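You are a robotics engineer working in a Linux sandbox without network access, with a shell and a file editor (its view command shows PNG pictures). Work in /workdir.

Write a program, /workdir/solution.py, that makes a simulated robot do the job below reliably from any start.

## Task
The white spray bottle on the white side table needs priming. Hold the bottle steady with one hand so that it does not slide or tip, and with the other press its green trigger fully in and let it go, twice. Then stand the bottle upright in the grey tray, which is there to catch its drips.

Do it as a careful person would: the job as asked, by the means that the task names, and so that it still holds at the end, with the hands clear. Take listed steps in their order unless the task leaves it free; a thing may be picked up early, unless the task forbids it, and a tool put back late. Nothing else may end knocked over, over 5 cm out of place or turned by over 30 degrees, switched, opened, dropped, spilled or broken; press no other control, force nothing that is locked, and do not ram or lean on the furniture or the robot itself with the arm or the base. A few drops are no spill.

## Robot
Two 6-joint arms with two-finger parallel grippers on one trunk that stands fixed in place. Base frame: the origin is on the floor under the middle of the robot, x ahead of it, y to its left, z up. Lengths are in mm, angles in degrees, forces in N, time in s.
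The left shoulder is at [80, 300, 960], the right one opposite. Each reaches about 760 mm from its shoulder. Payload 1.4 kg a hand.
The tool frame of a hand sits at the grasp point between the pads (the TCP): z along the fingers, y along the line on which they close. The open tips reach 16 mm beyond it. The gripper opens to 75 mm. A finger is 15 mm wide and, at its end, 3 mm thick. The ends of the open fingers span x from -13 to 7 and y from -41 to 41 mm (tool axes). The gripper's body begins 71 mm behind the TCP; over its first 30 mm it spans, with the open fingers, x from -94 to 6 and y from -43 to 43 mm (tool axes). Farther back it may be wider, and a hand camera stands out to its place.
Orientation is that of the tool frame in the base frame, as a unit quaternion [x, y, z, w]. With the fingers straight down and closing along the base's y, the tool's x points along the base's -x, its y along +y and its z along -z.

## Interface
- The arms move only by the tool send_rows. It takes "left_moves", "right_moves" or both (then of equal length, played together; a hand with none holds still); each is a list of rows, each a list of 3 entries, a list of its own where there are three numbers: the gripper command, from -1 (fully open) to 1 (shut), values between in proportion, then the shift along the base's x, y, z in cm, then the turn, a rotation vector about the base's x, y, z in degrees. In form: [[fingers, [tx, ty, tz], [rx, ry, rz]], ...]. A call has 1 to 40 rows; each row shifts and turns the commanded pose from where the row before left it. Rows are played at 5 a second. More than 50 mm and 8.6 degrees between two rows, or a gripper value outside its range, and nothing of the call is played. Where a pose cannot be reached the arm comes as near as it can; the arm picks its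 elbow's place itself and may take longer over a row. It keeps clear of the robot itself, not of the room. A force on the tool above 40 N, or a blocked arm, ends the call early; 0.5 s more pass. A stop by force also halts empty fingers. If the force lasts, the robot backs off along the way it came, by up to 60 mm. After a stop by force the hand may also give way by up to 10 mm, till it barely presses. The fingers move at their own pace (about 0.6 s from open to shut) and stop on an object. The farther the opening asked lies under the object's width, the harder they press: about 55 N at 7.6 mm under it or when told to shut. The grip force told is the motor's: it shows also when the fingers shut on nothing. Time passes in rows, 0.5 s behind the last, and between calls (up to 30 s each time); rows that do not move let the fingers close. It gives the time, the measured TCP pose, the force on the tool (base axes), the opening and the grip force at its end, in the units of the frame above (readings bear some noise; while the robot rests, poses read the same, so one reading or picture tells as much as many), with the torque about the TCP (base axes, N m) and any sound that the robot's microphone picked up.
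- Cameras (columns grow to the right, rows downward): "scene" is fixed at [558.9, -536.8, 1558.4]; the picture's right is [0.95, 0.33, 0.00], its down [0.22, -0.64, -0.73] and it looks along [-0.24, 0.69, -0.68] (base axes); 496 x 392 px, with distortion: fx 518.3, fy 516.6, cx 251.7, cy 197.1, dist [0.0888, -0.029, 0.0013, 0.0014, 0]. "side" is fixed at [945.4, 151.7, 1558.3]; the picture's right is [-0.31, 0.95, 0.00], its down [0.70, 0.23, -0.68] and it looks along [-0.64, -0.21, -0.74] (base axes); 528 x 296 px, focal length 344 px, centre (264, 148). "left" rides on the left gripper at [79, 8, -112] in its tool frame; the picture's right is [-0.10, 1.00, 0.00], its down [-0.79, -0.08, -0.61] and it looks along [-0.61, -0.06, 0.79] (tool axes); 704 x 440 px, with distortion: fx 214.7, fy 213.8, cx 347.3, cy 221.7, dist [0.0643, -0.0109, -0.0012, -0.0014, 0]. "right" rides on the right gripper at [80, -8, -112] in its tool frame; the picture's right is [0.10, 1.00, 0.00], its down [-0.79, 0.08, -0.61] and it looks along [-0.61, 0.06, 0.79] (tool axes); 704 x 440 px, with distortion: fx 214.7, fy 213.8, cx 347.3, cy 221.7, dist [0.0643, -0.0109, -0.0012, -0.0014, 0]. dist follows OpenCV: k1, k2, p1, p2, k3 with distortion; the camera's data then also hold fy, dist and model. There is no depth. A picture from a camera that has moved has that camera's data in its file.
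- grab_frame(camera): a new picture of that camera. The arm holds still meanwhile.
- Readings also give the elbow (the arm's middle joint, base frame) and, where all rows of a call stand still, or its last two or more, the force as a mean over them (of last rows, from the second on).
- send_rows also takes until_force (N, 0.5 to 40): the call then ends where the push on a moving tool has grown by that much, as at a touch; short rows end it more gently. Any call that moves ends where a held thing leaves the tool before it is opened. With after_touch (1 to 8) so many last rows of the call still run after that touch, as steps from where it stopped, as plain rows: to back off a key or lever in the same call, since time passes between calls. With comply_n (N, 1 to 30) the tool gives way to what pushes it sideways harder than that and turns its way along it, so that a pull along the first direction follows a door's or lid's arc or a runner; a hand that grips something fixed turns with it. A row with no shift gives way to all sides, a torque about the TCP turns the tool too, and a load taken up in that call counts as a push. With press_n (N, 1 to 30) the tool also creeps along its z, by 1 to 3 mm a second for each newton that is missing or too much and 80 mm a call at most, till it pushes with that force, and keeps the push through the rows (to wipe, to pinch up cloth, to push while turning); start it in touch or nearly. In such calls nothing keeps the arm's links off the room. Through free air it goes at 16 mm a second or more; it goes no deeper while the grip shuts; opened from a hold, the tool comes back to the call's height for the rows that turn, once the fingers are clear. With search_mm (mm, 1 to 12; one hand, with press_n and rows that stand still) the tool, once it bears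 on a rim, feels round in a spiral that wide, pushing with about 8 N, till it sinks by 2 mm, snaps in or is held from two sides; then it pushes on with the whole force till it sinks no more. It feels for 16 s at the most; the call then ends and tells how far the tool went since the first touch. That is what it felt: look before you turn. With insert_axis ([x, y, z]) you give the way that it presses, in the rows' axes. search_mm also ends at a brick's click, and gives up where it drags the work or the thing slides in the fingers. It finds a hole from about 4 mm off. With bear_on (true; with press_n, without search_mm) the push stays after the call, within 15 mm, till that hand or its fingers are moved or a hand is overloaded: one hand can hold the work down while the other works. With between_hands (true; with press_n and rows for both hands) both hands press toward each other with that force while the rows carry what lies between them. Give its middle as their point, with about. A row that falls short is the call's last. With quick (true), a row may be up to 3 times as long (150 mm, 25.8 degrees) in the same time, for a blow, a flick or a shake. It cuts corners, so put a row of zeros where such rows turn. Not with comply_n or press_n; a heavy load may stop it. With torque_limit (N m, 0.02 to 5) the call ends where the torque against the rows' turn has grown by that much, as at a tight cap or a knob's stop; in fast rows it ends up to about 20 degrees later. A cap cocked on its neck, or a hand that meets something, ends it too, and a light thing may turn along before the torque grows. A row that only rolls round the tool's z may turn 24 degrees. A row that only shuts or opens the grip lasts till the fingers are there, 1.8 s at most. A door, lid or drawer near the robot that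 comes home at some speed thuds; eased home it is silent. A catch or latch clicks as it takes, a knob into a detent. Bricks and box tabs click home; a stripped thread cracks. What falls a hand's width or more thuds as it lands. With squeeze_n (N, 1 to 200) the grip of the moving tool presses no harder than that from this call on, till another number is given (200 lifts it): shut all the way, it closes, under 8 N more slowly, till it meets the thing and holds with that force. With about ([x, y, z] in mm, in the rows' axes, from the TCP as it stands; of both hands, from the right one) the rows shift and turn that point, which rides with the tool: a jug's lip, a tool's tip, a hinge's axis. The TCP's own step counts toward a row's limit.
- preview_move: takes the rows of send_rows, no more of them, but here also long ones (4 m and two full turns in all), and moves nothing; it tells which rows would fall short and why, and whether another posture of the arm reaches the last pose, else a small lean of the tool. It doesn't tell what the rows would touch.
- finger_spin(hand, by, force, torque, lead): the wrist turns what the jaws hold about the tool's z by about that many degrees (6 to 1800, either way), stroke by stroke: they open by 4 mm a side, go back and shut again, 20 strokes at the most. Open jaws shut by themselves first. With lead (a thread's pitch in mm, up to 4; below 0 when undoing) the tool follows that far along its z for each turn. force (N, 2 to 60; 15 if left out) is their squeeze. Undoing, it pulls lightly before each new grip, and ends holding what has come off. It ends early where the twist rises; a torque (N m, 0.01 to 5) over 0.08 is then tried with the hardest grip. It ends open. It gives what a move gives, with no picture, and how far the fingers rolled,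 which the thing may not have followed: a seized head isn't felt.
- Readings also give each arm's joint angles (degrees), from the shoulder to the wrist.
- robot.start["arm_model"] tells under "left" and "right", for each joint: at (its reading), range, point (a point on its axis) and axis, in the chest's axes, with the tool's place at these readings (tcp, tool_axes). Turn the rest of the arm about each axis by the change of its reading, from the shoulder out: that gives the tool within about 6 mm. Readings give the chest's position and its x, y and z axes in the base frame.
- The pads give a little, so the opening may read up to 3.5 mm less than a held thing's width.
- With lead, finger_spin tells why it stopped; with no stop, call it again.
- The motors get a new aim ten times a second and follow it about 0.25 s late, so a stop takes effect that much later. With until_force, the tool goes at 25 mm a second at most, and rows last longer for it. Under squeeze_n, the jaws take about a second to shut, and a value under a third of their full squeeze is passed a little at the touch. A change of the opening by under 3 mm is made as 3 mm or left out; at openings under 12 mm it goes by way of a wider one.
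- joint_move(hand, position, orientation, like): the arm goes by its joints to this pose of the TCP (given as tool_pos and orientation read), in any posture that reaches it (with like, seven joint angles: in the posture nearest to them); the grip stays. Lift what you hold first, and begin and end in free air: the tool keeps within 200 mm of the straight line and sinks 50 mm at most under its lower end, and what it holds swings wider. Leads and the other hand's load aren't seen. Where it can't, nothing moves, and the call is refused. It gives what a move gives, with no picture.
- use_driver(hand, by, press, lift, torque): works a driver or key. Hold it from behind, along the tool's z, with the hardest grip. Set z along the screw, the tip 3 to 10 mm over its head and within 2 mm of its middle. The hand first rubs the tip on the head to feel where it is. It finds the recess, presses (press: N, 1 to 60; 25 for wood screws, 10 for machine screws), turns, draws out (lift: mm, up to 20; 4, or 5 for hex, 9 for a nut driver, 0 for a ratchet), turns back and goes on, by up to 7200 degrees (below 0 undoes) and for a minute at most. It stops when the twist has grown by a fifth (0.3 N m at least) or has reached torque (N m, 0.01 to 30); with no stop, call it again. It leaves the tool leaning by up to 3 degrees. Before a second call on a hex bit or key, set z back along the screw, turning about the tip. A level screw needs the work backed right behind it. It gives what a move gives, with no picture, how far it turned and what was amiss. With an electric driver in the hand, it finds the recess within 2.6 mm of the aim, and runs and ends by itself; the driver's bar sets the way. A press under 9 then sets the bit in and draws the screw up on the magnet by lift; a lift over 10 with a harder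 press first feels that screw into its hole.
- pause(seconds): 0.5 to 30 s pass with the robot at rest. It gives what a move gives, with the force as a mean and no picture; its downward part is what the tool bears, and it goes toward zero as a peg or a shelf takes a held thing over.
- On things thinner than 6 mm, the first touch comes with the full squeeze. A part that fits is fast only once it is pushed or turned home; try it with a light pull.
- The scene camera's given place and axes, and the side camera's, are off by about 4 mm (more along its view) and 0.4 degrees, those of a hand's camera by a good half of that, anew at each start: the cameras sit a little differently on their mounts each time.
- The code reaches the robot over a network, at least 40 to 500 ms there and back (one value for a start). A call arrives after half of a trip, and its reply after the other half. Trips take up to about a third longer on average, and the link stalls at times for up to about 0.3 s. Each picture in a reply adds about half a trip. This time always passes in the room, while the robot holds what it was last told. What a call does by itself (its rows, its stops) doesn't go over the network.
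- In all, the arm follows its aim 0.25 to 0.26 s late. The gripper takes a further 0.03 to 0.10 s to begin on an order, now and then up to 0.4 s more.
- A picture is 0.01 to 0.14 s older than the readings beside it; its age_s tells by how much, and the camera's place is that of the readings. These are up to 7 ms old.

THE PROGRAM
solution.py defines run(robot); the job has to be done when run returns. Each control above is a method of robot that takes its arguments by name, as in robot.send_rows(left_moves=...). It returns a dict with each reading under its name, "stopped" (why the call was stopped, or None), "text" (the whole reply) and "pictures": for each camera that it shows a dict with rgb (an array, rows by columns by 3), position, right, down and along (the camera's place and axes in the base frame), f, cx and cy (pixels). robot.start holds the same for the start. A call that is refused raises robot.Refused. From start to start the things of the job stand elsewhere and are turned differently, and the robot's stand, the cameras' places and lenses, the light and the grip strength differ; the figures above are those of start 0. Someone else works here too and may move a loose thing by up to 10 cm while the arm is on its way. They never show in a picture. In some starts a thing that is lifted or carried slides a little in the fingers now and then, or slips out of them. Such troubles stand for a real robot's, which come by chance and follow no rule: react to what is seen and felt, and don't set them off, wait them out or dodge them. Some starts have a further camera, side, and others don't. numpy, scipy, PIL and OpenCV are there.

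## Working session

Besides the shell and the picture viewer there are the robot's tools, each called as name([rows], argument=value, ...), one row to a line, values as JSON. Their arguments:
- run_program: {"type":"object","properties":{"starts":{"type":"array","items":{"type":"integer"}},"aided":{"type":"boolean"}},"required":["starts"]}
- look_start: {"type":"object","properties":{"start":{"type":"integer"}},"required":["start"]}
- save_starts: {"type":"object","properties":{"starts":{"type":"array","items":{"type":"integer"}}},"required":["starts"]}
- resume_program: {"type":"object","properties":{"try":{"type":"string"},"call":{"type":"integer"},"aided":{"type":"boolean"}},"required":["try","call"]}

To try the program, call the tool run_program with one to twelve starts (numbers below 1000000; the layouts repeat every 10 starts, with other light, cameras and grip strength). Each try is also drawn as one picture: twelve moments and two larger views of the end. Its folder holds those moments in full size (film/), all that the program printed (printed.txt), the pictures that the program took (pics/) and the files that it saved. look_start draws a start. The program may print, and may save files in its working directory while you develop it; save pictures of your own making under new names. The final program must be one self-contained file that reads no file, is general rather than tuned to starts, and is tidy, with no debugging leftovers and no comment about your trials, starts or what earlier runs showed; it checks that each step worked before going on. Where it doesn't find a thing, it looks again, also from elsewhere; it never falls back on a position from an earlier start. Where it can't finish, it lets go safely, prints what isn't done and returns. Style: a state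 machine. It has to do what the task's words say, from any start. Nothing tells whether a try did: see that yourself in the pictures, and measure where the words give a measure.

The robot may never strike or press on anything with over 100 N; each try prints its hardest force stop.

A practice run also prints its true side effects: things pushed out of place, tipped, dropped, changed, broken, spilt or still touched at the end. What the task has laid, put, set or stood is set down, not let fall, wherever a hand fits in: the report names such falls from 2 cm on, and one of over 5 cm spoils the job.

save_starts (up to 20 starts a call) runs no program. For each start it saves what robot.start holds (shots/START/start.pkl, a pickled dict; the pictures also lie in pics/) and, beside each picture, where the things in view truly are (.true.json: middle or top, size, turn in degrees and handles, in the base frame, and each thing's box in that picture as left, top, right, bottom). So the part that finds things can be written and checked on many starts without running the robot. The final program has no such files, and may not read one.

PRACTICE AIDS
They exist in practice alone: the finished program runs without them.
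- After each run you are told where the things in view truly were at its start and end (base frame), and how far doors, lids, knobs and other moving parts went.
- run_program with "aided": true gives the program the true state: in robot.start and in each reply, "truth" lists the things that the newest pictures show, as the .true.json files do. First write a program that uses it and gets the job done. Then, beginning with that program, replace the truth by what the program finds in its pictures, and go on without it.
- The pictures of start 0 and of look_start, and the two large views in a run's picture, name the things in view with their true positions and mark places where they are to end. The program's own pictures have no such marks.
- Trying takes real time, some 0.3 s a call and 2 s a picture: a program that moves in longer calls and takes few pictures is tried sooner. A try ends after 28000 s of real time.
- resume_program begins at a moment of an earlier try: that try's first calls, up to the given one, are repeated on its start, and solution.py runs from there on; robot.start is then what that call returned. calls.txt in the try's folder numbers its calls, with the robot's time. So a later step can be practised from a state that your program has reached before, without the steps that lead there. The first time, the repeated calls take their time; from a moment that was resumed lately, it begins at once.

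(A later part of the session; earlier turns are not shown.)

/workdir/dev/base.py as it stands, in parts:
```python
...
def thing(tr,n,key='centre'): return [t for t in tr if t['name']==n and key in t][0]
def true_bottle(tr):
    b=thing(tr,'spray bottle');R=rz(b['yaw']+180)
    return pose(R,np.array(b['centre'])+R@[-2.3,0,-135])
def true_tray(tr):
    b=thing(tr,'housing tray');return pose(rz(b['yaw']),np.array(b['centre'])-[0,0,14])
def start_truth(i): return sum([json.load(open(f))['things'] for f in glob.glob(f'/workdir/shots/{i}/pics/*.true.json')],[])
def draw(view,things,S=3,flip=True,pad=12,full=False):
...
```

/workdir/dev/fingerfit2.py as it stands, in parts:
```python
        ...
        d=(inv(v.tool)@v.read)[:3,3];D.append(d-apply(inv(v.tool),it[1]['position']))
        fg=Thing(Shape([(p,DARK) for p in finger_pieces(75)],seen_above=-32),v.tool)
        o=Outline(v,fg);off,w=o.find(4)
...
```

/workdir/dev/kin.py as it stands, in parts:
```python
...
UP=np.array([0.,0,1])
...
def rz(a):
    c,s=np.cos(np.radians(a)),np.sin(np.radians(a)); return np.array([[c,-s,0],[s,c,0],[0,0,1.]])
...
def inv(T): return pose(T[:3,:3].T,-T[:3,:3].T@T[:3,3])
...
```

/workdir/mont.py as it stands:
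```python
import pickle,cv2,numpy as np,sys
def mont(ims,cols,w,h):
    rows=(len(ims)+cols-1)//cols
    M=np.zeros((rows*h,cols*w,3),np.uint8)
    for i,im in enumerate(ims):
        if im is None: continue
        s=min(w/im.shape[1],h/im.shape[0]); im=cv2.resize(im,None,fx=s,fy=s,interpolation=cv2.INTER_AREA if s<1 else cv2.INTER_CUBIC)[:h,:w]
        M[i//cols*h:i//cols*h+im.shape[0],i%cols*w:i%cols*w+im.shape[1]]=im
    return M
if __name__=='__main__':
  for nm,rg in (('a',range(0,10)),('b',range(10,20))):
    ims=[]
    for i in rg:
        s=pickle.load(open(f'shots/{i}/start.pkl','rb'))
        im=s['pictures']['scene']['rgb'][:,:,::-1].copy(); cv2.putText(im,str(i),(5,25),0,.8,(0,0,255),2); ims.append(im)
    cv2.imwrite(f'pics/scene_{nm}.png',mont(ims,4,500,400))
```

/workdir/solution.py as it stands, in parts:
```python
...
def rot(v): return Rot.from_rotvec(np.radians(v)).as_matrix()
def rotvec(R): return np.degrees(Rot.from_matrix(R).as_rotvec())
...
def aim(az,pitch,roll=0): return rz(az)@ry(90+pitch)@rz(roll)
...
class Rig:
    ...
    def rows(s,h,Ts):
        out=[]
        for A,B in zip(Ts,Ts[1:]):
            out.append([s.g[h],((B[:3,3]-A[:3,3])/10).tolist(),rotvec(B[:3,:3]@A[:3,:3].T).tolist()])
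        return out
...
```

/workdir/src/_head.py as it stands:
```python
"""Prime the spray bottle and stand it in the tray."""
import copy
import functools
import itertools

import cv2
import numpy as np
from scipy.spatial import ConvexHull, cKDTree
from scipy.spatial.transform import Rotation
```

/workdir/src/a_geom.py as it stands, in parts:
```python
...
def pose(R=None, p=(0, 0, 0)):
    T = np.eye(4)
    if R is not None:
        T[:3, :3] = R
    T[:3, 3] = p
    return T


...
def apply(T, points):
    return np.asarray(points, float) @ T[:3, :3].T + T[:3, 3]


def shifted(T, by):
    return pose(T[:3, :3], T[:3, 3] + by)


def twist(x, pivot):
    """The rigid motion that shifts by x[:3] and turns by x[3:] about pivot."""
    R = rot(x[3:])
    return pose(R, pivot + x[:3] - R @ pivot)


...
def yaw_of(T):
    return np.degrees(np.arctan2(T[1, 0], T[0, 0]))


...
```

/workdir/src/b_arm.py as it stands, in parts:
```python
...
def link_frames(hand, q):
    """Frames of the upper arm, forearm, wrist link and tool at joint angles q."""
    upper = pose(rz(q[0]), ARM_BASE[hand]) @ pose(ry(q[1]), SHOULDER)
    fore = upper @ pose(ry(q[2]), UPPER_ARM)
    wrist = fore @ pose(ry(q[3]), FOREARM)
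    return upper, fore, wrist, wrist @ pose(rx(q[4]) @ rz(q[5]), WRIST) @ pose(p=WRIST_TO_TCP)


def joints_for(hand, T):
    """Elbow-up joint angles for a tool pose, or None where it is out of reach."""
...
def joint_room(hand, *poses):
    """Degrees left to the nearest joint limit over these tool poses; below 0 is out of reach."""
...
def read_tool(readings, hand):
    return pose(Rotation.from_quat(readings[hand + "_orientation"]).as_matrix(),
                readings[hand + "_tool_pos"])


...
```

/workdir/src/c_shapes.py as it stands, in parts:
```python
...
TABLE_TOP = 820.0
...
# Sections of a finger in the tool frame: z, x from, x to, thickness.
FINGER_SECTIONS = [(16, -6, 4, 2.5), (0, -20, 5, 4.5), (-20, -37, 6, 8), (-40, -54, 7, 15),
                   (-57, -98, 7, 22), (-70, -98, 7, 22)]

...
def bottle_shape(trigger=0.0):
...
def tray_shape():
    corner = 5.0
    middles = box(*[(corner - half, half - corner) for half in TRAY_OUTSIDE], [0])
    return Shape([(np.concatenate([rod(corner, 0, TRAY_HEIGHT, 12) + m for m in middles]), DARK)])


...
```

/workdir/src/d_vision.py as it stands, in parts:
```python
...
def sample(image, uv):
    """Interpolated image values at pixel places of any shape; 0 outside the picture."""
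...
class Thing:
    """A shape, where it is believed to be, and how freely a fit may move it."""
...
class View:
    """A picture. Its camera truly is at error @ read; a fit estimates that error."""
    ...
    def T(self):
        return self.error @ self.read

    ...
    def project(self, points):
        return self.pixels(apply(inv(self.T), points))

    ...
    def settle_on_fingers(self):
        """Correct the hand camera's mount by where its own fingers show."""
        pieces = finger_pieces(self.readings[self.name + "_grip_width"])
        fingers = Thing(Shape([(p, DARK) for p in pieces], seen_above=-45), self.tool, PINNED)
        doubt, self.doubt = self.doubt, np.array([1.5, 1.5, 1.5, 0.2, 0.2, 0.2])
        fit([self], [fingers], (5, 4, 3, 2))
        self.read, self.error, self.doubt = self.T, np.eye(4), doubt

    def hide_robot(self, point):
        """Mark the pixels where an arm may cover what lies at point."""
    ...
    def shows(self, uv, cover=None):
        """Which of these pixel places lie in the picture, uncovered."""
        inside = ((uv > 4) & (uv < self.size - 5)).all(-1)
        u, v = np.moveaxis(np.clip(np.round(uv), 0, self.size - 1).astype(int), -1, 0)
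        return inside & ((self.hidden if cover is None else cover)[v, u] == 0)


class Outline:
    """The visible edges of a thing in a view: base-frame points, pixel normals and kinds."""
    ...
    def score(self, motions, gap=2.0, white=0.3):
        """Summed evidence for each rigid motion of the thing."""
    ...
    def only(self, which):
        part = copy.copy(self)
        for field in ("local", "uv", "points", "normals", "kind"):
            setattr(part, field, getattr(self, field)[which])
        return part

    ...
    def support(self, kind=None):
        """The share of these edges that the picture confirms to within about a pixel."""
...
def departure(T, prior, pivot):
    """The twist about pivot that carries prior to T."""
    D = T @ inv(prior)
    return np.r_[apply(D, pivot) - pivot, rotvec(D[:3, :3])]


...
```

```bash
cd /workdir && python - <<'E'
import re
s=open('src/c_shapes.py').read()
s=s.replace("""FINGER_SECTIONS = [(16, -6, 4, 2.5), (0, -20, 5, 4.5), (-20, -37, 6, 8), (-40, -54, 7, 15),
                   (-57, -98, 7, 22), (-70, -98, 7, 22)]""","""FINGER_SECTIONS = [(16, -3.2, 7, 1.5), (0, -19.3, 7, 3.5), (-14, -27.8, 7, 5.6), (-40, -44.7, 7, 15.9),
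                   (-57, -98, 7, 22), (-70, -98, 7, 22)]""")
open('src/c_shapes.py','w').write(s)
s=open('src/d_vision.py').read()
s=s.replace("seen_above=-45","seen_above=-32")
open('src/d_vision.py','w').write(s)
E
cat > src/e_find.py <<'E'
# ---------------------------------------------------------------- finding things

COLLAR = np.array([0.0, 0.0, 225.0])
TABLE_X, TABLE_Y = np.arange(230.0, 900, 8), np.arange(-520.0, 520, 8)


def steps_to(limit, step):
    return step * np.arange(-round(limit / step), round(limit / step) + 1)


def align(view, thing, spread, in_front=(), tilt=True):
    """Move a camera by about spread mm at most, so that the thing's outline suits its picture.

    Returns the evidence for the thing."""
    is_bottle = thing.shape is not tray_shape()
    anchor = apply(thing.T, COLLAR * is_bottle)
    distance = norm(anchor - view.T[:3, 3])
    gap = max(1.5, 3 * view.focal[0] / distance)
    outline = Outline(view, thing, in_front, spacing=1.5 * gap)
    if len(outline) < 8:
        return 0.0
    along = (anchor - view.T[:3, 3]) / distance
    across = np.cross(along, UP) / norm(np.cross(along, UP))
    axes = np.array([across, np.cross(along, across), along])
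    step = 1.2 * gap * distance / view.focal[0]
    shifts = box(steps_to(spread, step), steps_to(spread, step), steps_to(spread, 0.06 * distance)) @ axes
    motions = np.tile(np.eye(4), (len(shifts), 1, 1))
    motions[:, :3, 3] = shifts
    head = outline.only(outline.local[:, 2] > 190)
    first = head if tilt and len(head) > 25 else outline
    scores = first.score(motions, gap) * np.exp(-0.15 * (norm(shifts, axis=1) / spread) ** 2)
    if tilt:
        turns = np.array([twist(np.r_[0, 0, 0, turn], anchor)
                          for turn in box(steps_to(4.5, 1.5), steps_to(4.5, 1.5), [0])])
        motions = (motions[np.argsort(scores)[-12:], None] @ turns).reshape(-1, 4, 4)
        scores = outline.score(motions, gap)
    view.error = inv(motions[np.argmax(scores)]) @ view.error
    return scores.max()


def likely_places(views, masks, heights, count=3):
    """Places on the table above which the masks are set in most views, the best first."""
    votes = np.zeros((len(TABLE_X), len(TABLE_Y)))
    for view, mask in zip(views, masks):
        nearest = cv2.distanceTransform((~mask).astype(np.uint8), cv2.DIST_L2, 3)
        vote = 1.0
        for height in heights:
            points = box(TABLE_X, TABLE_Y, [TABLE_TOP + height]).reshape(votes.shape + (3,))
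            uv, distance = view.project(points), norm(points - view.T[:3, 3], axis=-1)
            slack = 14 + 2 * np.radians(view.doubt[3]) * distance * 0.6
            miss = sample(nearest, uv) * distance / view.focal[0] / slack
            vote = vote * np.where(view.shows(uv), 0.05 + 1 / (1 + miss ** 2), 0.25)
        votes += vote
    places = []
    for _ in range(count):
        i, j = np.unravel_index(np.argmax(cv2.GaussianBlur(votes, (0, 0), 1)), votes.shape)
        places.append(np.array([TABLE_X[i], TABLE_Y[j], TABLE_TOP]))
        votes[np.hypot(TABLE_X[:, None] - TABLE_X[i], TABLE_Y - TABLE_Y[j]) < 70] = 0
    return places
E
cat > dev/f1.py <<'E'
exec(open('/workdir/dev/base.py').read())
def load(run):
    return pickle.load(open(f'/workdir/runs/{run}/log.pkl','rb'))
for run in sorted(os.listdir('runs')):
    if not run.startswith('004'): continue
    L=load(run);tr=start_truth(int(run.split('start')[1]))
    B=true_bottle(tr);Tr=true_tray(tr)
    views=[View(e['cam'],e['pic'],e['r']) for e in L if e['tag']=='survey']
    for v in views: v.hide_robot(np.array([500,0,950.]))
    t=time.time()
    pl=likely_places(views,[v.green>.5 for v in views],[219,60])
    print(run,B[:2,3],[p[:2]-B[:2,3] for p in pl],round(time.time()-t,2))
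E
python dev/f1.py
```

```text
004_start0 [ 416.  -117.1] [array([-10. , -10.9]), array([46. , 45.1]), array([ 70. , -42.9])] 0.26
004_start1 [ 393.8 -132.3] [array([44.2, -3.7]), array([-35.8,  -3.7]), array([ 4.2, 76.3])] 0.14
004_start15 [445.4 -95.2] [array([  0.6, -24.8]), array([   0.6, -104.8]), array([ 0.6, 55.2])] 0.16
004_start18 [412.8 -45.2] [array([-6.8, -2.8]), array([ 73.2, -10.8]), array([-6.8, 77.2])] 0.12
004_start19 [478.2 -33.5] [array([-16.2,  -6.5]), array([47.8, 49.5]), array([279.8, 545.5])] 0.13
004_start3 [479.4   1.9] [array([ -9.4, -41.9]), array([30.6, 30.1]), array([294.6, 382.1])] 0.16
004_start4 [415.9 -94. ] [array([14.1, 14. ]), array([ 30.1, -66. ]), array([94.1, -2. ])] 0.14
004_start6 [420.7 -92.5] [array([  9.3, -27.5]), array([   1.3, -107.5]), array([ 1.3, 52.5])] 0.12
004_start7 [ 355.8 -113.4] [array([2.2, 9.4]), array([ 42.2, -62.6]), array([-21.8,  89.4])] 0.13
```

```bash
cd /workdir && cat >> src/e_find.py <<'E'


def evidence_for(views, things):
    """Per thing and view: how many outline points are confirmed, and how many there are."""
    counts = np.zeros((len(things), len(views), 2))
    for (i, thing), (j, view) in itertools.product(enumerate(things), enumerate(views)):
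        outline = Outline(view, thing, things[:i])
        outline = outline.only(outline.kind != WHITE)
        counts[i, j] = outline.support() * len(outline), len(outline)
    return counts


def search(views, shape, place, yaws, spread, in_front=()):
    """The best standing pose near a place: (merit, thing, the views with their errors)."""
    def trial(yaw, thorough):
        thing, copies = Thing(shape, pose(rz(yaw), place)), [copy.copy(view) for view in views]
        return sum(align(view, thing, spread, in_front, thorough) for view in copies), thing, copies

    scores = np.array([trial(yaw, False)[0] for yaw in yaws])
    peaks = np.flatnonzero((scores >= np.roll(scores, 1)) & (scores >= np.roll(scores, -1)))
    results = []
    for k in sorted(peaks, key=lambda k: -scores[k])[:3]:
        _, thing, copies = trial(yaws[k], True)
        fit(copies, [thing], priors=[thing.T] + [view.error for view in views])
        confirmed, all_points = evidence_for(copies, [thing])[0].sum(0)
        results.append((confirmed - 0.35 * all_points, thing, copies))
    return max(results, key=lambda result: result[0])
E
cat > dev/f1.py <<'E'
exec(open('/workdir/dev/base.py').read())
def load(run):
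    return pickle.load(open(f'/workdir/runs/{run}/log.pkl','rb'))
ims=[]
for run in sorted(os.listdir('runs')):
    if not run.startswith('004'): continue
    L=load(run);tr=start_truth(int(run.split('start')[1]))
    B=true_bottle(tr);Tr=true_tray(tr)
    views=[View(e['cam'],e['pic'],e['r']) for e in L if e['tag']=='survey']
    for v in views: v.hide_robot(np.array([500,0,950.]))
    t=time.time()
    pl=likely_places(views,[v.green>.5 for v in views],[219,60])
    m,th,vs=search(views,bottle_shape(),pl[0],np.arange(0,360,20),48)
    c=evidence_for(vs,[th])[0]
    print(run,round(m),departure(th.T,B,B[:3,3])[[0,1,5]],[(v.name,int(a),int(b)) for v,(a,b) in zip(vs,c)],round(time.time()-t,2))
    ims+=[draw(v,[th]) for v in vs]
cv2.imwrite('pics/a.png',mont(ims,12,160,300))
E
python dev/f1.py
```

```text
004_start0 124 [-3.5 -0.1  0.3] [('scene', 81, 101), ('right', 33, 47), ('left', 76, 84), ('side', 32, 48)] 31.26
004_start1 162 [ 3.3 -1.8  0.5] [('scene', 65, 77), ('right', 88, 97), ('left', 77, 83), ('side', 35, 38)] 22.12
004_start15 113 [ 1.  -0.7  0.5] [('scene', 36, 37), ('right', 54, 60), ('left', 66, 73), ('side', 26, 28)] 23.17
004_start18 147 [ 3.7 -3.6  0.3] [('scene', 53, 64), ('right', 92, 115), ('left', 73, 81), ('side', 41, 60)] 39.78
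004_start19 128 [ 4.1 -0.4 -0.4] [('scene', 56, 66), ('right', 80, 91), ('left', 77, 85), ('side', 0, 0)] 28.69
004_start3 92 [-0.7 -0.3 -0.1] [('scene', 24, 35), ('right', 39, 67), ('left', 80, 85), ('side', 25, 30)] 33.76
004_start4 137 [ 2.4 -0.6 -0.8] [('scene', 53, 58), ('right', 89, 109), ('left', 58, 68), ('side', 39, 56)] 25.65
004_start6 129 [-1.2 -0.1  0.7] [('scene', 24, 30), ('right', 72, 78), ('left', 75, 81), ('side', 46, 62)] 20.26
004_start7 170 [ 2.1  0.  -0.1] [('scene', 51, 56), ('right', 77, 86), ('left', 88, 101), ('side', 62, 65)] 26.92
```

```bash
cd /workdir && cat > dev/f2.py <<'E'
exec(open('/workdir/dev/base.py').read())
import cProfile,pstats
run='004_start4'
L=pickle.load(open(f'/workdir/runs/{run}/log.pkl','rb'))
views=[View(e['cam'],e['pic'],e['r']) for e in L if e['tag']=='survey']
for v in views: v.hide_robot(np.array([500,0,950.]))
pl=likely_places(views,[v.green>.5 for v in views],[219,60])
cProfile.run("search(views,bottle_shape(),pl[0],np.arange(0,360,20),48)",'/tmp/p')
pstats.Stats('/tmp/p').sort_stats('tottime').print_stats(14)
E
python dev/f2.py | tail -24; nproc; uptime
```

```text
Mon Dec 28 19:57:21 2026    /tmp/p

         678714 function calls (678124 primitive calls) in 29.206 seconds

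   Ordered by: internal time
   List reduced from 215 to 14 due to restriction <14>

   ncalls  tottime  percall  cumtime  percall filename:lineno(function)
     3946    8.410    0.002    8.913    0.002 /workdir/src/d_vision.py:65(pixels)
       96    4.579    0.048   25.847    0.269 /workdir/src/d_vision.py:178(score)
     1576    3.313    0.002    3.313    0.002 {remap}
      550    1.880    0.003    5.832    0.011 /workdir/src/d_vision.py:113(shows)
      370    1.747    0.005   12.982    0.035 /workdir/src/d_vision.py:167(evidence)
     7623    1.383    0.000    1.383    0.000 {method 'reduce' of 'numpy.ufunc' objects}
    26063    0.999    0.000    0.999    0.000 {built-in method numpy.asarray}
     3790    0.669    0.000    0.669    0.000 {method 'round' of 'numpy.ndarray' objects}
     1576    0.434    0.000    4.777    0.003 /workdir/src/d_vision.py:10(sample)
    13757    0.409    0.000    0.409    0.000 {method 'astype' of 'numpy.ndarray' objects}
      180    0.332    0.002    2.413    0.013 /workdir/src/d_vision.py:123(__init__)


2
 19:57:21 up  1:16,  0 users,  load average: 0.96, 0.73, 0.38
```

View /workdir/pics/a.png

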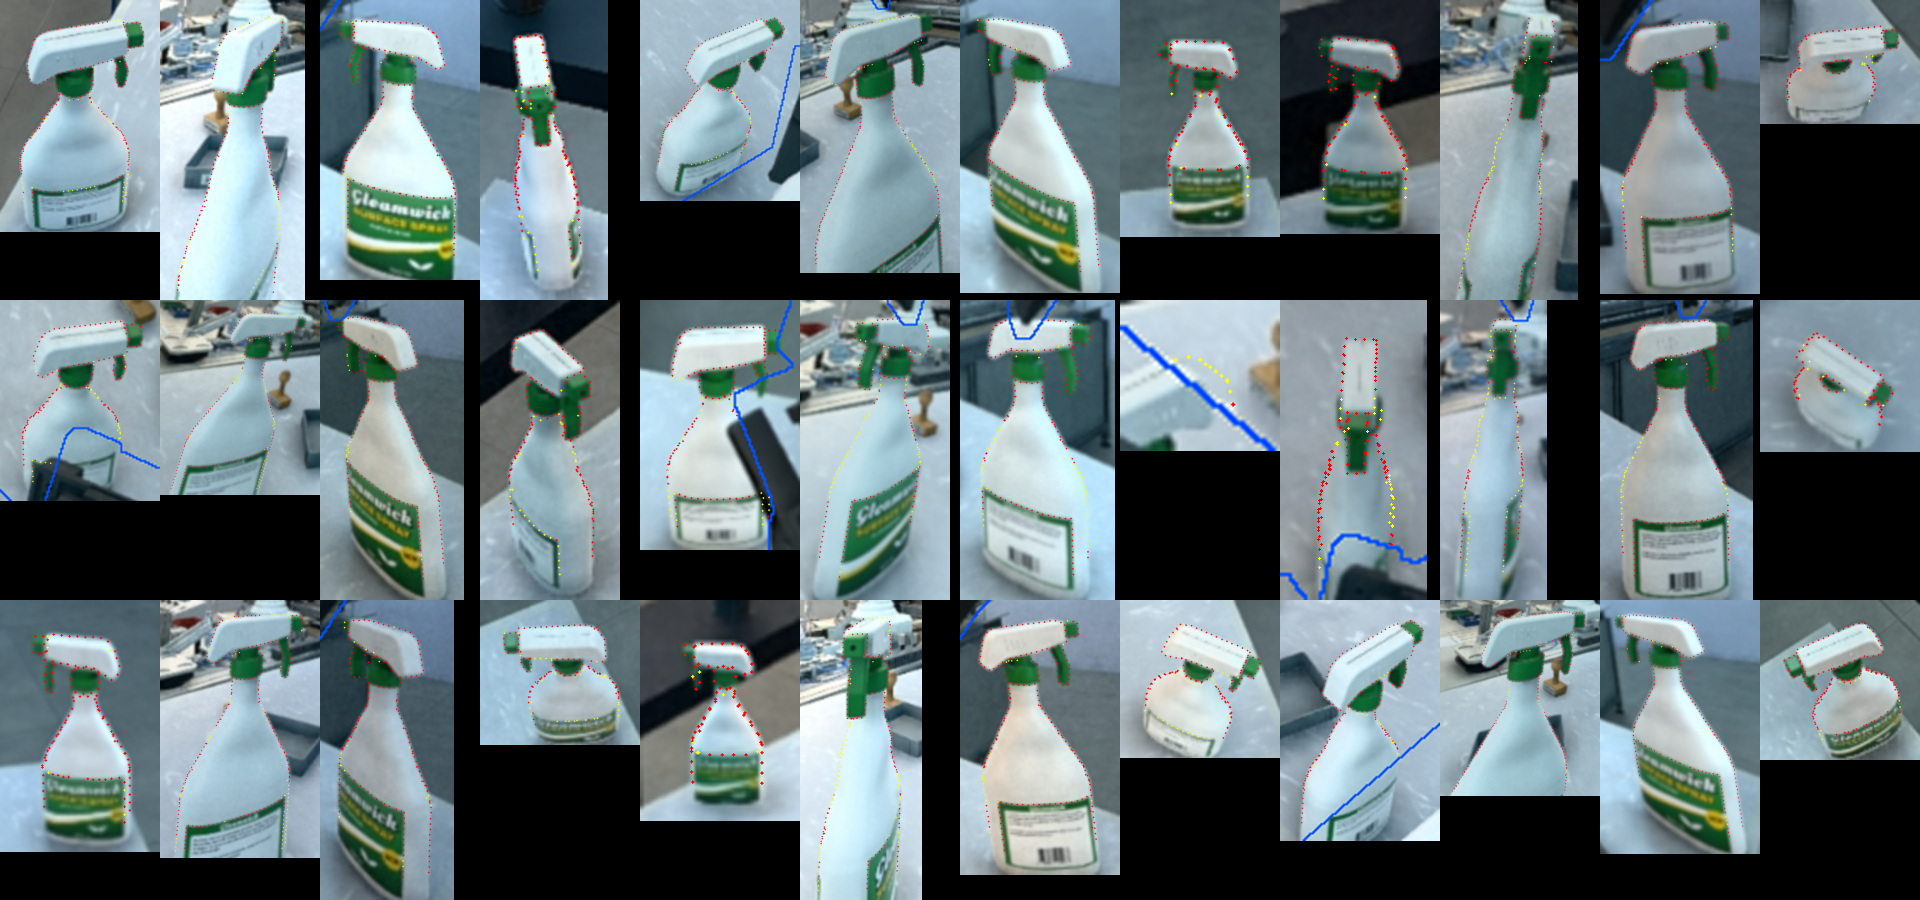

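```bash
cd /workdir && python - <<'E'
s=open('src/e_find.py').read()
a=s.index("def align(");b=s.index("def likely_places")
s=s[:a]+'''def align(view, thing, spread, in_front=(), thorough=True):
    """Move a camera by about spread mm at most, so that the thing's outline suits its picture.

    Returns the evidence for the thing."""
    anchor = apply(thing.T, COLLAR * (thing.shape is not tray_shape()))
    distance = norm(anchor - view.T[:3, 3])
    gap = max(1.5, 3 * view.focal[0] / distance)
    outline = Outline(view, thing, in_front, spacing=1.5 * gap)
    first = outline.only(outline.kind != WHITE)
    if len(first) < 6:
        return 0.0
    if thorough and np.sum(first.local[:, 2] > 190) > 20:
        first = outline.only(outline.local[:, 2] > 190)
    every = len(first) // 70 + 1
    along = (anchor - view.T[:3, 3]) / distance
    across = np.cross(along, UP) / norm(np.cross(along, UP))
    sideways = steps_to(spread, 1.3 * gap * distance / view.focal[0])
    shifts = box(sideways, sideways, steps_to(0.7 * spread * thorough, 0.08 * distance))
    motions = np.tile(np.eye(4), (len(shifts), 1, 1))
    motions[:, :3, 3] = shifts @ [across, np.cross(along, across), along]
    scores = every * first.only(slice(0, None, every)).score(motions, gap)
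    scores *= np.exp(-0.15 * (norm(shifts, axis=1) / spread) ** 2)
    if thorough:
        turns = np.array([twist(np.r_[0, 0, 0, turn], anchor)
                          for turn in box(steps_to(4.5, 1.5), steps_to(4.5, 1.5), [0])])
        motions = (motions[np.argsort(scores)[-8:], None] @ turns).reshape(-1, 4, 4)
        every = len(outline) // 200 + 1
        scores = every * outline.only(slice(0, None, every)).score(motions, gap)
    view.error = inv(motions[np.argmax(scores)]) @ view.error
    return scores.max()


'''+s[b:]
open('src/e_find.py','w').write(s)
E
python dev/f1.py; python dev/f2.py | tail -18 | cut -c1-150
```

```text
004_start0 124 [-3.4  0.1  0.4] [('scene', 83, 104), ('right', 33, 45), ('left', 75, 83), ('side', 30, 47)] 4.18
004_start1 159 [ 3.3 -2.   0.5] [('scene', 62, 76), ('right', 88, 95), ('left', 78, 87), ('side', 35, 38)] 3.3
004_start15 90 [-0.3 -0.9  0.6] [('scene', 37, 39), ('right', 33, 61), ('left', 66, 72), ('side', 24, 27)] 2.99
004_start18 148 [ 3.  -3.4  0.2] [('scene', 55, 63), ('right', 90, 114), ('left', 75, 82), ('side', 41, 64)] 3.74
004_start19 122 [ 1.1  0.  -0.3] [('scene', 57, 69), ('right', 73, 86), ('left', 75, 82), ('side', 0, 0)] 3.12
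004_start3 91 [-0.6 -0.1 -0.1] [('scene', 21, 32), ('right', 41, 68), ('left', 80, 87), ('side', 25, 30)] 3.12
004_start4 136 [ 2.5 -0.6 -0.8] [('scene', 51, 57), ('right', 91, 111), ('left', 59, 67), ('side', 37, 55)] 3.28
004_start6 126 [-1.2  0.1  0.7] [('scene', 24, 30), ('right', 67, 75), ('left', 76, 81), ('side', 46, 62)] 3.3
004_start7 165 [ 2.   0.1 -0.1] [('scene', 50, 55), ('right', 77, 87), ('left', 86, 100), ('side', 59, 64)] 4.29

   ncalls  tottime  percall  cumtime  percall filename:lineno(function)
     3768    0.797    0.000    0.907    0.000 /workdir/src/d_vision.py:65(pixels)
      180    0.283    0.002    2.026    0.011 /workdir/src/d_vision.py:123(__init__)
      864    0.271    0.000    0.271    0.000 {remap}
       96    0.269    0.003    1.745    0.018 /workdir/src/d_vision.py:178(score)
     7457    0.185    0.000    0.185    0.000 {method 'reduce' of 'numpy.ufunc' objects}
      372    0.182    0.000    0.510    0.001 /workdir/src/d_vision.py:113(shows)
      192    0.150    0.001    1.108    0.006 /workdir/src/d_vision.py:167(evidence)
     6923    0.132    0.000    0.137    0.000 /workdir/src/a_geom.py:40(apply)
     5760    0.125    0.000    0.125    0.000 {convexHull}
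    24815    0.095    0.000    0.095    0.000 {built-in method numpy.asarray}
```

```bash
cd /workdir && cat > dev/f3.py <<'E'
exec(open('/workdir/dev/base.py').read())
ims=[]
items=[(2,e) for e in pickle.load(open('runs/003_start2/log.pkl','rb'))[:21]]
for run in sorted(os.listdir('runs')):
    if run.startswith('004'):
        items+=[(int(run.split('start')[1]),e) for e in pickle.load(open(f'runs/{run}/log.pkl','rb')) if e['tag']!='survey']
for k,(st,e) in enumerate(items):
    B=true_bottle(start_truth(st));t=time.time()
    v=View(e['cam'],e['pic'],e['r']);v.hide_robot(apply(B,COLLAR))
    th=Thing(bottle_shape(),B.copy(),PINNED)
    align(v,th,40)
    fit([v],[th],priors=[B,np.eye(4)])
    a,b=evidence_for([v],[th])[0,0]
    print(k,st,e['cam'],e['tag'],round(norm(v.T[:3,3]-apply(B,COLLAR))),departure(v.error,np.eye(4),v.pivot),int(a),int(b),round(a/max(b,1),2),round(time.time()-t,2))
    ims.append(draw(v,[th]))
cv2.imwrite('pics/a.png',mont(ims,12,160,220))
E
python dev/f3.py
```

```text
0 2 left -20_25_1000_170 292 [  2.5   6.9 -11.6   3.3  -0.7   0.7] 89 93 0.96 0.25
1 2 left -20_25_1030_85 216 [  0.8   4.  -10.9   3.4  -0.1   0. ] 86 93 0.92 0.37
2 2 left -20_10_950_110 264 [  7.6   3.8 -14.7   3.   -0.3   1.4] 112 139 0.81 0.26
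3 2 left -50_25_1000_170 290 [  2.7   3.2 -15.9   2.    0.4   0.6] 129 135 0.96 0.24
4 2 left -50_25_1030_85 213 [  4.7   3.6 -13.3   2.9   0.9   0.5] 117 127 0.92 0.37
5 2 left -50_10_950_110 265 [  7.3  -1.2 -14.5   2.2   1.    0.8] 128 150 0.85 0.25
6 2 left -80_25_1000_170 287 [  2.2  -2.  -11.9   2.3   1.4   0.7] 136 139 0.98 0.27
7 2 left -80_25_1030_85 214 [  4.4   0.9 -12.4   2.5   1.1   0.7] 147 152 0.97 0.31
8 2 left -80_10_950_110 262 [  7.3  -4.7 -14.1   1.7   1.6   0.5] 144 168 0.86 0.27
9 2 left -100_10_950_110 271 [ -1.4  -5.2 -21.1   2.8   2.6   0. ] 132 161 0.82 0.25
10 2 right 80_25_1030_85 217 [-1.7 -3.  -1.2  1.8  6.9 -1.9] 97 103 0.94 0.4
11 2 right 80_10_950_110 262 [ 0.1 -2.5  2.5  0.6  7.  -1.1] 131 144 0.91 0.29
12 2 right 50_25_1000_170 300 [-2.6 -0.1 -8.6  3.7  5.8 -2.2] 82 90 0.91 0.29
13 2 right 50_25_1030_85 218 [ -1.4  -3.8 -11.1   2.6   5.8  -1.3] 89 104 0.86 0.37
14 2 right 50_10_950_110 265 [  3.    2.7 -12.4   3.8   5.9  -0.5] 104 122 0.85 0.31
15 2 right 11_25_1000_170 291 [  1.9  -3.6 -17.3   1.3   2.4  -1.3] 78 80 0.98 0.25
16 2 right 11_25_1030_85 216 [  1.8  -1.3 -14.8   1.5   3.7  -1.5] 56 56 1.0 0.28
17 2 right 11_10_950_110 260 [ 10.7  -3.  -18.    1.9   2.1  -0.3] 120 140 0.86 0.28
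18 2 right -20_25_1000_170 284 [  4.4  -6.7 -12.1  -0.3  -0.   -1.5] 74 76 0.97 0.28
19 2 right -20_25_1030_85 211 [  3.   -2.2 -11.3   0.2   0.3  -1.6] 74 80 0.92 0.4
20 2 right -20_10_950_110 257 [ 12.4  -7.8 -12.9  -0.3  -0.6   0.3] 104 128 0.81 0.28
21 0 left al270 265 [  5.2   5.7 -17.3   1.5   3.6  -0.7] 135 147 0.92 0.35
22 0 left al270 232 [  5.6   5.8 -17.8   1.6   3.6  -0.3] 160 171 0.94 0.51
23 0 right al0 255 [ 2.1 -3.7 -7.3 -1.4  0.9  2.9] 41 50 0.82 0.25
24 0 right al0 222 [  2.9  -2.3 -10.9  -1.2   0.8   2.5] 61 71 0.86 0.3
25 1 left al0 258 [-5.3 -1.3  8.3 -1.3  1.7 -1.7] 32 39 0.82 0.3
26 1 left al0 224 [-9.4 -0.2  2.8 -2.4 -1.2 -2. ] 45 52 0.87 0.21
27 15 left al90 259 [  7.6   3.2 -14.7   3.5   0.    1.3] 137 150 0.91 0.26
28 15 left al90 225 [  6.4   1.4 -15.4   3.5   0.2   1. ] 159 170 0.94 0.32
29 15 right al180 266 [-14.5  -4.   15.4  -0.4  -3.5   0.4] 64 70 0.91 0.23
30 15 right al180 225 [-14.5  -2.3  15.7   0.   -3.4   0.6] 78 89 0.88 0.32
31 18 left al0 252 [ 3.5  0.2 -5.6  3.4 -0.6 -3.5] 42 43 0.98 0.23
32 18 left al0 215 [ 3.3 -0.4 -5.9  3.2 -0.7 -2.9] 48 60 0.8 0.25
33 18 right al90 257 [-12.7  -6.5  21.5   0.2  -8.1   2.8] 71 99 0.72 0.24
34 18 right al90 216 [-21.6  -2.7  25.9   1.4  -8.   -0.1] 90 115 0.78 0.31
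35 19 left al90 252 [ 6.9 -1.5 -6.9 -0.1  4.2  1.8] 74 85 0.87 0.25
36 19 left al90 217 [ 7.4 -2.1 -8.1  0.2  4.2  1.6] 76 94 0.81 0.33
37 19 right al180 261 [-1.  -2.3 -2.2 -4.4 -1.2 -1.9] 72 79 0.91 0.24
38 19 right al180 225 [-2.4 -1.1 -3.4 -4.1 -1.4 -2.2] 74 91 0.81 0.23
39 3 left al90 267 [-5.7 -0.6 -2.3 -2.8  1.9  1.3] 74 84 0.88 0.26
40 3 left al90 230 [-4.2  1.6 -1.9 -2.8  1.9  0.8] 88 100 0.88 0.32
41 3 right al180 263 [ 13.2  -3.9 -21.7  -1.7   1.2   1.2] 92 116 0.79 0.21
42 3 right al180 220 [ 17.2   4.8 -26.6   5.1  -1.5   0.6] 74 143 0.52 0.24
43 4 left al0 250 [ 14.7   1.  -20.4   2.9   0.7   0.3] 64 75 0.85 0.2
44 4 left al0 225 [  7.8   6.  -23.7   2.9   2.4   0.9] 54 101 0.53 0.27
45 4 right al90 259 [ 6.7 -1.  -6.9  0.7  2.3  0.5] 74 91 0.81 0.21
46 4 right al90 223 [ 7.5 -2.3 -9.7 -0.2  2.6  1. ] 101 116 0.87 0.27
47 6 left al90 261 [ 1.1  1.2 -2.6  2.6 -3.2  1.1] 90 100 0.9 0.24
48 6 left al90 223 [ 2.1  1.6 -2.   2.9 -3.   0.7] 98 108 0.91 0.24
49 6 right al180 263 [ 0.  -0.5 -7.6  2.6  3.6 -1. ] 77 85 0.91 0.25
50 6 right al180 228 [ 0.4 -0.7 -8.5  2.5  3.3 -0.9] 93 103 0.9 0.25
51 7 left al0 268 [-17.1  -2.1  13.6  -2.6   0.7  -0.8] 37 41 0.9 0.24
52 7 left al0 234 [-22.9  -2.    8.7  -3.1  -2.3  -1.1] 34 44 0.77 0.24
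```

View /workdir/pics/a.png

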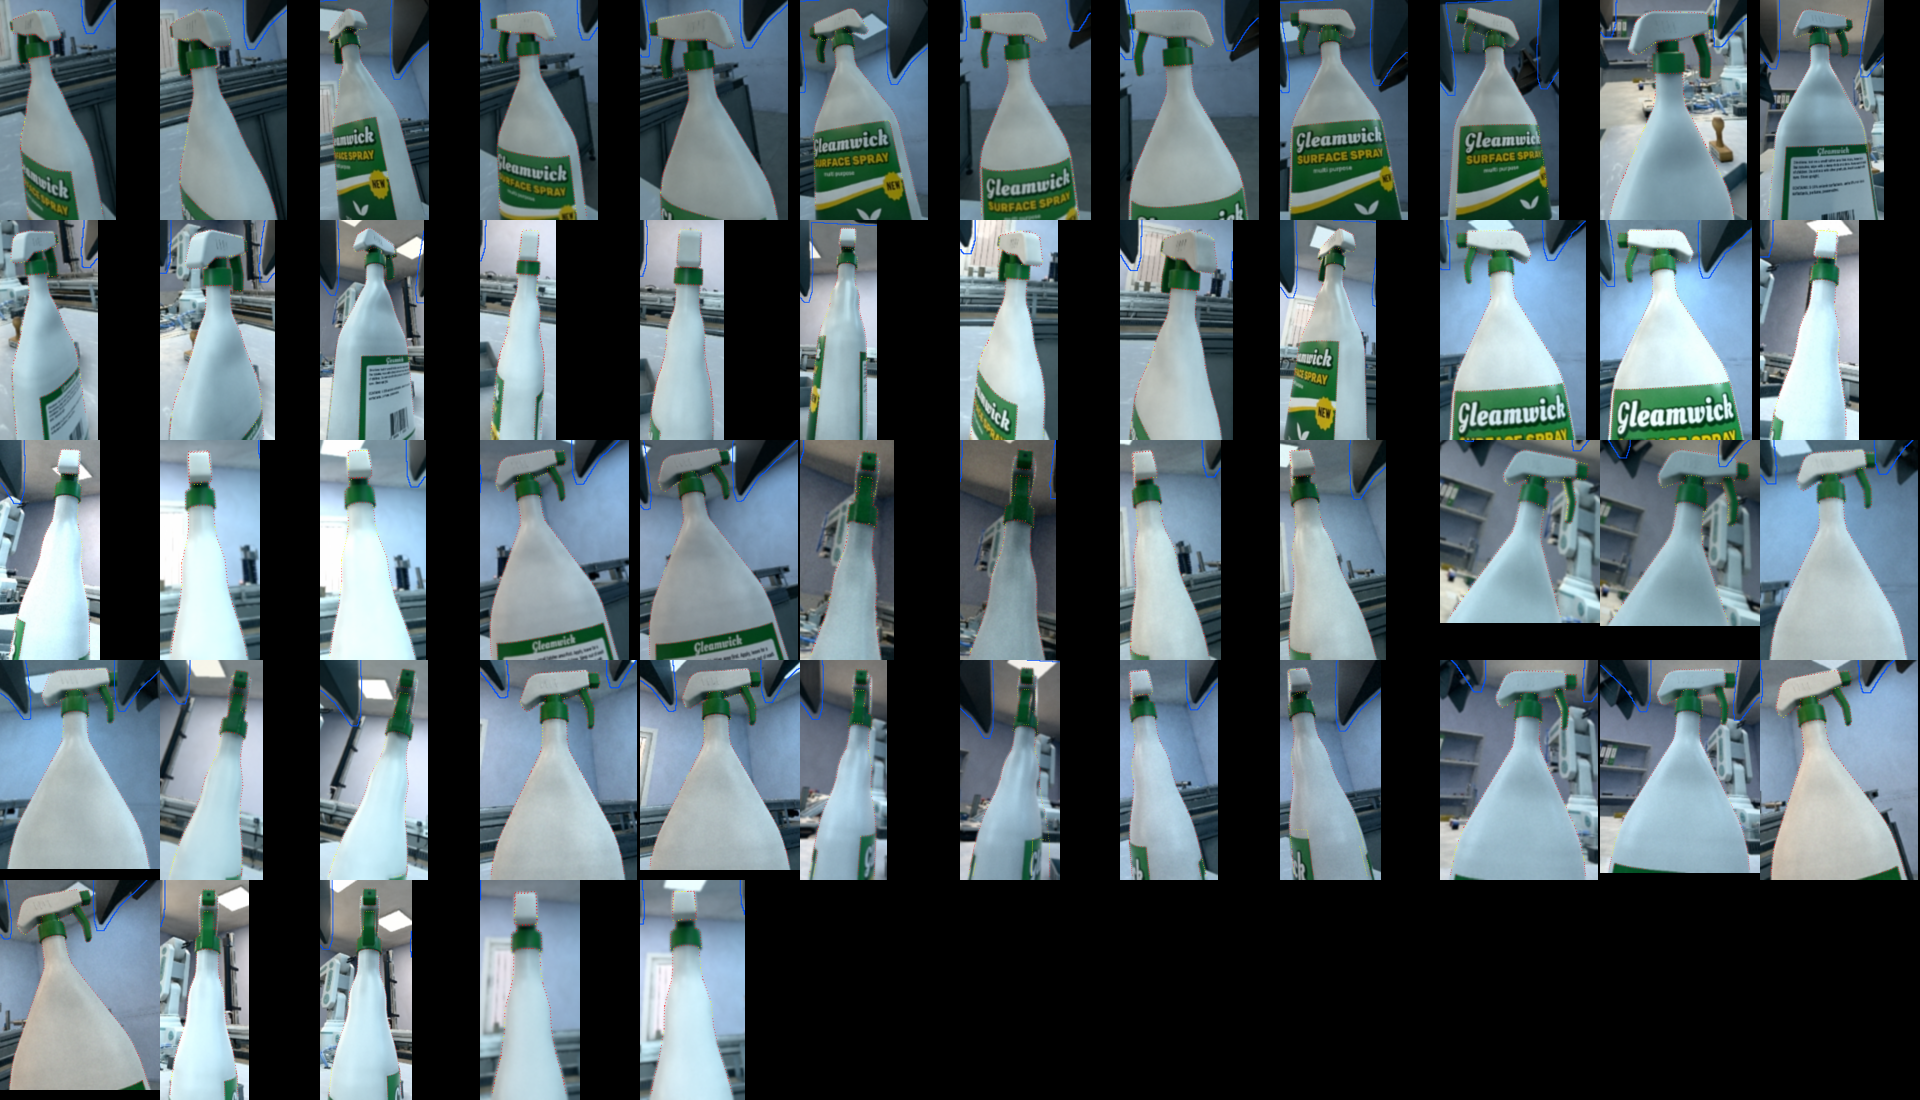

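```bash
cd /workdir && cat > src/f_rig.py <<'E'
# ---------------------------------------------------------------- moving

STILL = [[0.0, 0.0, 0.0], [0.0, 0.0, 0.0]]


def between(A, B, mm, degrees=None):
    """Poses on the straight way from A to B, both included, at most so far apart."""
    shift, turn = B[:3, 3] - A[:3, 3], rotvec(B[:3, :3] @ A[:3, :3].T)
    count = int(max(norm(shift) / mm, norm(turn) / (degrees or min(7.0, mm / 3)))) + 1
    return [pose(rot(turn * t) @ A[:3, :3], A[:3, 3] + shift * t) for t in np.linspace(0, 1, count + 1)]


class Rig:
    """The robot, with what is known of where its hands truly are."""

    def __init__(self, robot):
        self.robot, self.readings = robot, robot.start
        self.cameras = list(robot.start["pictures"])
        self.opening = dict.fromkeys(HANDS, FULL_OPENING)
        self.offset = {hand: np.zeros(6) for hand in HANDS}  # twist about the TCP, read to true

    def read(self, hand):
        return read_tool(self.readings, hand)

    def tool(self, hand):
        T = self.read(hand)
        return twist(self.offset[hand], T[:3, 3]) @ T

    def to_read(self, hand, T):
        """What the readings will say when the tool truly is at T."""
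        return twist(-self.offset[hand], T[:3, 3]) @ T

    def width(self, hand):
        return self.readings[hand + "_grip_width"]

    def force(self, hand):
        return np.array(self.readings.get(hand + "_mean force", self.readings[hand + "_wrist_force"]))

    def play(self, paths, rest=0, **options):
        """Lead hands along lists of poses of equal length. Returns why it stopped, or None."""
        moves = {}
        for hand, path in paths.items():
            grip = float(np.clip(1 - 2 * self.opening[hand] / FULL_OPENING, -1, 1))
            moves[hand + "_moves"] = [[grip, ((B[:3, 3] - A[:3, 3]) / 10).tolist(),
                                       rotvec(B[:3, :3] @ A[:3, :3].T).tolist()]
                                      for A, B in zip(path, path[1:])] + [[grip] + STILL] * rest
        for i in range(0, max(map(len, moves.values())), 40):
            self.readings = self.robot.send_rows(**{k: rows[i:i + 40] for k, rows in moves.items()}, **options)
            if self.readings["stopped"]:
                return self.readings["stopped"]
        return None

    def line(self, hand, T, mm=15.0, **options):
        return self.play({hand: between(self.tool(hand), T, mm)}, **options)

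    def grip(self, hand, opening, **options):
        self.opening[hand] = opening
        return self.play({hand: []}, rest=1, **options)

    def look(self, names, point):
        views = []
        for name in names:
            view = View(name, self.robot.grab_frame(camera=name)["pictures"][name], self.readings)
            view.hide_robot(point)
            if name in HANDS:
                view.error = twist(self.offset[name], view.pivot)
            views.append(view)
        return views

    def learn(self, views):
        for view in views:
            if view.name in HANDS:
                self.offset[view.name] = departure(view.error, np.eye(4), view.pivot)
E
cat > dev/exp_common.py <<'E'
import pickle
np.set_printoptions(precision=1,suppress=True,linewidth=190)
def thing(tr,n,key='centre'): return [t for t in tr if t['name']==n and key in t][0]
def true_bottle(tr):
    b=thing(tr,'spray bottle');R=rz(b['yaw']+180)
    return pose(R,np.array(b['centre'])+R@[-2.3,0,-135])
LOG=[]
def joints(g,h,B):
    a=joints_for(h,g.read(h));b=joints_for(h,B);n=2
    while True:
        Ts=[link_frames(h,a+(b-a)*t)[3] for t in np.linspace(0,1,n)]
        if all(len(between(A,C,35,7))==2 for A,C in zip(Ts,Ts[1:])): break
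        n+=1
    s=g.play({h:Ts})
    if s: print('STOP',s)
def snap(g,h,B,tag=''):
    r=g.robot.grab_frame(camera=h)
    LOG.append(dict(tag=tag,cam=h,pic=r['pictures'][h],truth=r.get('truth'),r={k:v for k,v in g.readings.items() if k not in('pictures','text')}))
    v=View(h,r['pictures'][h],g.readings);v.hide_robot(apply(B,COLLAR))
    if h in HANDS: v.error=twist(g.offset[h],v.pivot)
    return v
def see(g,h,B,spread=30,tag=''):
    v=snap(g,h,B,tag);th=Thing(bottle_shape(),B.copy(),PINNED);e0=v.error
    align(v,th,spread);fit([v],[th],priors=[B,e0]);a,b=evidence_for([v],[th])[0,0]
    print('see',h,tag,departure(v.error,np.eye(4),v.pivot),int(a),int(b))
    if a>.55*b: g.learn([v])
def tell(g,tag,B0):
    tr=g.readings['truth'];b=thing(tr,'spray bottle')
    print(tag,'trig',thing(tr,'spray bottle trigger')['now'],'d',(true_bottle(tr)-B0)[:3,3],'tilt',b['tilt'],'yaw',b['yaw'],
      *[x for h in HANDS for x in (h[0],apply(inv(B0),g.tool(h)[:3,3]),g.force(h)@B0[:3,:3],g.width(h))],g.readings['stopped'] or '')
def rise(g):
    S={'left':pose(aim(-40,42),[340,230,1160]),'right':pose(aim(35,36),[330,-290,1150])}
    for h in HANDS:
        g.line(h,pose(aim(0,42),[380,300 if h=='left' else -320,1150]),30);joints(g,h,S[h])
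E
cat > dev/e4.py <<'E'
def run(robot):
    g=Rig(robot);B=true_bottle(robot.start['truth']);psi=yaw_of(B)
    rise(g)
    H,P='right','left'
    G=B@pose(aim(0,15),[0,0,197])
    back=lambda T,d:T@pose(p=[0,0,-d])
    print('room',joint_room(H,G,back(G,110)))
    joints(g,H,shifted(back(G,130),[0,0,60]));see(g,H,B,40)
    g.line(H,back(G,100));see(g,H,B)
    g.line(H,back(G,55));see(g,H,B,10)
    g.line(H,back(G,20),8);see(g,H,B,10)
    g.line(H,G,6);tell(g,'at',B)
    g.grip(H,0);tell(g,'shut',B);print(g.readings['text'])
    see(g,H,B,10,'held')
    g.grip(P,0)
    Q=B@pose(aim(-100,20),[56,-4,212])
    print('room',joint_room(P,Q,back(Q,110)))
    joints(g,P,shifted(back(Q,130),[0,0,60]));see(g,P,B,40)
    g.line(P,back(Q,90));see(g,P,B)
    g.line(P,back(Q,45));see(g,P,B,10)
    g.line(P,Q,8);see(g,P,B,10);g.line(P,Q,8);tell(g,'ready',B)
    d=-B[:3,0]
    for k in range(14):
        T=g.tool(P);s=g.play({P:[T,shifted(T,3*d)]},rest=2);snap(g,P,B,f'push{k}');tell(g,f'p{k}',B)
        if s or thing(g.readings['truth'],'spray bottle')['tilt']>5: break
    print(g.readings['text'])
    g.line(P,Q,6);tell(g,'back',B);g.line(P,back(Q,100))
    g.grip(H,75);g.line(H,back(G,100));tell(g,'end',B)
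    pickle.dump(LOG,open('log.pkl','wb'))
E
cat > dev/mk.sh <<'E'
#!/bin/bash
# usage: dev/mk.sh experiment.py
cd /workdir; cat src/_head.py src/[a-f]_*.py dev/exp_common.py "$1" > solution.py
E
chmod +x dev/mk.sh; dev/mk.sh dev/e4.py
```

```text
(no output)
```

run_program(starts=[2], aided=true)

```text
start 2: the program crashed; ended at 24 s after 16 calls; force stops 0; side effects: spray is still touched; picture: runs/005_start2/film.png
truly, at the start (base frame, mm): spray bottle middle [541.0, -108.0, 955.0], turned -169.0 degrees; spray bottle trigger middle [577.0, -100.0, 1045.0], turned to -0.0 degrees (shut 0.0, open 20.0); housing tray top [692.0, 35.0, 823.0], turned 34.0 degrees; rubber stamp middle [718.0, 204.0, 859.0], turned -90.0 degrees; housing tray middle [692.0, 35.0, 834.0], turned 34.0 degrees; workpiece pallet middle [632.0, 640.0, 823.0], turned -90.0 degrees
truly, at the end (base frame, mm): spray bottle middle [541.0, -107.0, 955.0], turned -169.0 degrees; spray bottle trigger middle [577.0, -100.0, 1045.0], turned to -0.0 degrees (shut 0.0, open 20.0); housing tray top [692.0, 35.0, 823.0], turned 34.0 degrees; housing tray middle [692.0, 35.0, 834.0], turned 34.0 degrees; rubber stamp middle [718.0, 204.0, 859.0], turned -90.0 degrees
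truly, parts that move: spray bottle trigger turns from 0 (shut) to 20 (open) degrees: -0 at the start, -0 to -0 on the way, -0 at the end
room 42.006537752858804
see right  [  5.6   1.1 -14.9   0.9   4.6  -1.2] 39 42
see right  [  5.6   0.3 -16.4   1.3   3.6  -0.5] 42 48
see right  [  6.1  -0.2 -14.2   1.3   4.7  -0.3] 40 48
see right  [  3.9  -1.2 -17.9   1.6   3.6  -0.4] 37 57
at trig -0.0 d [0. 0. 0.] tilt 0 yaw -169.0 l [-128.6  371.8  340.5] [0.5 0.7 0.2] 75.0 r [  1.8   0.5 202.3] [-4.5  0.1 -0.1] 75.0 
shut trig -0.0 d [0. 1. 0.] tilt 0 yaw -169.0 l [-128.2  371.9  340.7] [ 0.4 -0.1 -0.6] 75.0 r [  1.9   0.3 202.5] [-4.9 -0.7 -0.2] 31.9 
time: 21.6
left_tool_pos: [341.9, 232.2, 1160.7]
left_orientation: [0.306, 0.858, -0.141, 0.389]
left_wrist_force: [0.7, 0.7, -0.3]
left_mean force: [0.42, 0.0, -0.59]
left_moment: [0.01, 0.0, 0.04]
left_grip_width: 75.0
left_finger_force: 0.1
left_joint angles: [1.7, -15.3, 0.0, 84.5, 68.6, 62.5, -26.7]
left_elbow: [9.9, 300.9, 1215.0]
right_tool_pos: [536.7, -106.6, 1040.4]
right_orientation: [-0.086, 0.766, 0.049, 0.635]
right_wrist_force: [-3.9, -0.8, 0.5]
right_mean force: [-4.64, -1.66, -0.19]
right_moment: [0.02, -0.03, -0.02]
right_grip_width: 31.9
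right_finger_force: 50.9
right_joint angles: [27.1, 8.0, 0.0, 117.1, -23.8, 106.1, 1.2]
right_elbow: [110.0, -273.9, 1221.1]
right joints allow a turn about the tool's z of: [110.0, -120.0]
chest position: [-0.0, -0.1, 959.9]
chest axes: [[1.0, 0.0, 0.0], [0.0, 1.0, 0.0], [0.0, 0.0, 1.0]]
see right held [  2.4  -2.  -19.    1.8   4.2   0.4] 18 35
room -90.0
Traceback (most recent call last):
  File "solution.py", line 754, in run
    joints(g,P,shifted(back(Q,130),[0,0,60]));see(g,P,B,40)
    ~~~~~~^^^^^^^^^^^^^^^^^^^^^^^^^^^^^^^^^^^
  File "solution.py", line 713, in joints
    Ts=[link_frames(h,a+(b-a)*t)[3] for t in np.linspace(0,1,n)]
                         ~^~
TypeError: unsupported operand type(s) for -: 'NoneType' and 'float'
```

```bash
cd /workdir && python - <<'E'
s=open('dev/e4.py').read()
s=s.replace("    Q=B@pose(aim(-100,20),[56,-4,212])\n","    Q=B@pose(aim(-90,20),[60,-2,210])\n").replace(";print(g.readings['text'])","")
s=s.replace("    print(g.readings['text'])\n","").replace("[0,0,197]","[0,0,195]")
open('dev/e4.py','w').write(s)
E
dev/mk.sh dev/e4.py; cat > /tmp/t.py <<'E'
exec(open('/workdir/dev/base.py').read())
for i in range(10):
    B=true_bottle(start_truth(i));back=lambda T,d:T@pose(p=[0,0,-d])
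    G=B@pose(aim(0,15),[0,0,197]);Q=B@pose(aim(-90,20),[60,-2,210])
    print(i,joint_room('right',G,back(G,110),shifted(back(G,130),[0,0,60])),joint_room('left',Q,back(Q,110),shifted(back(Q,130),[0,0,60])))
E
python /tmp/t.py
```

```text
0 26.188283172662835 58.596288977541946
1 -2.5901194494843054 -90.0
2 42.006537752858804 -90.0
3 -90.0 -90.0
4 -29.035345145512252 -90.0
5 -90.0 -90.0
6 -90.0 -90.0
7 -25.31589897922997 -90.0
8 -22.41224186066202 -90.0
9 -90.0 -90.0
```

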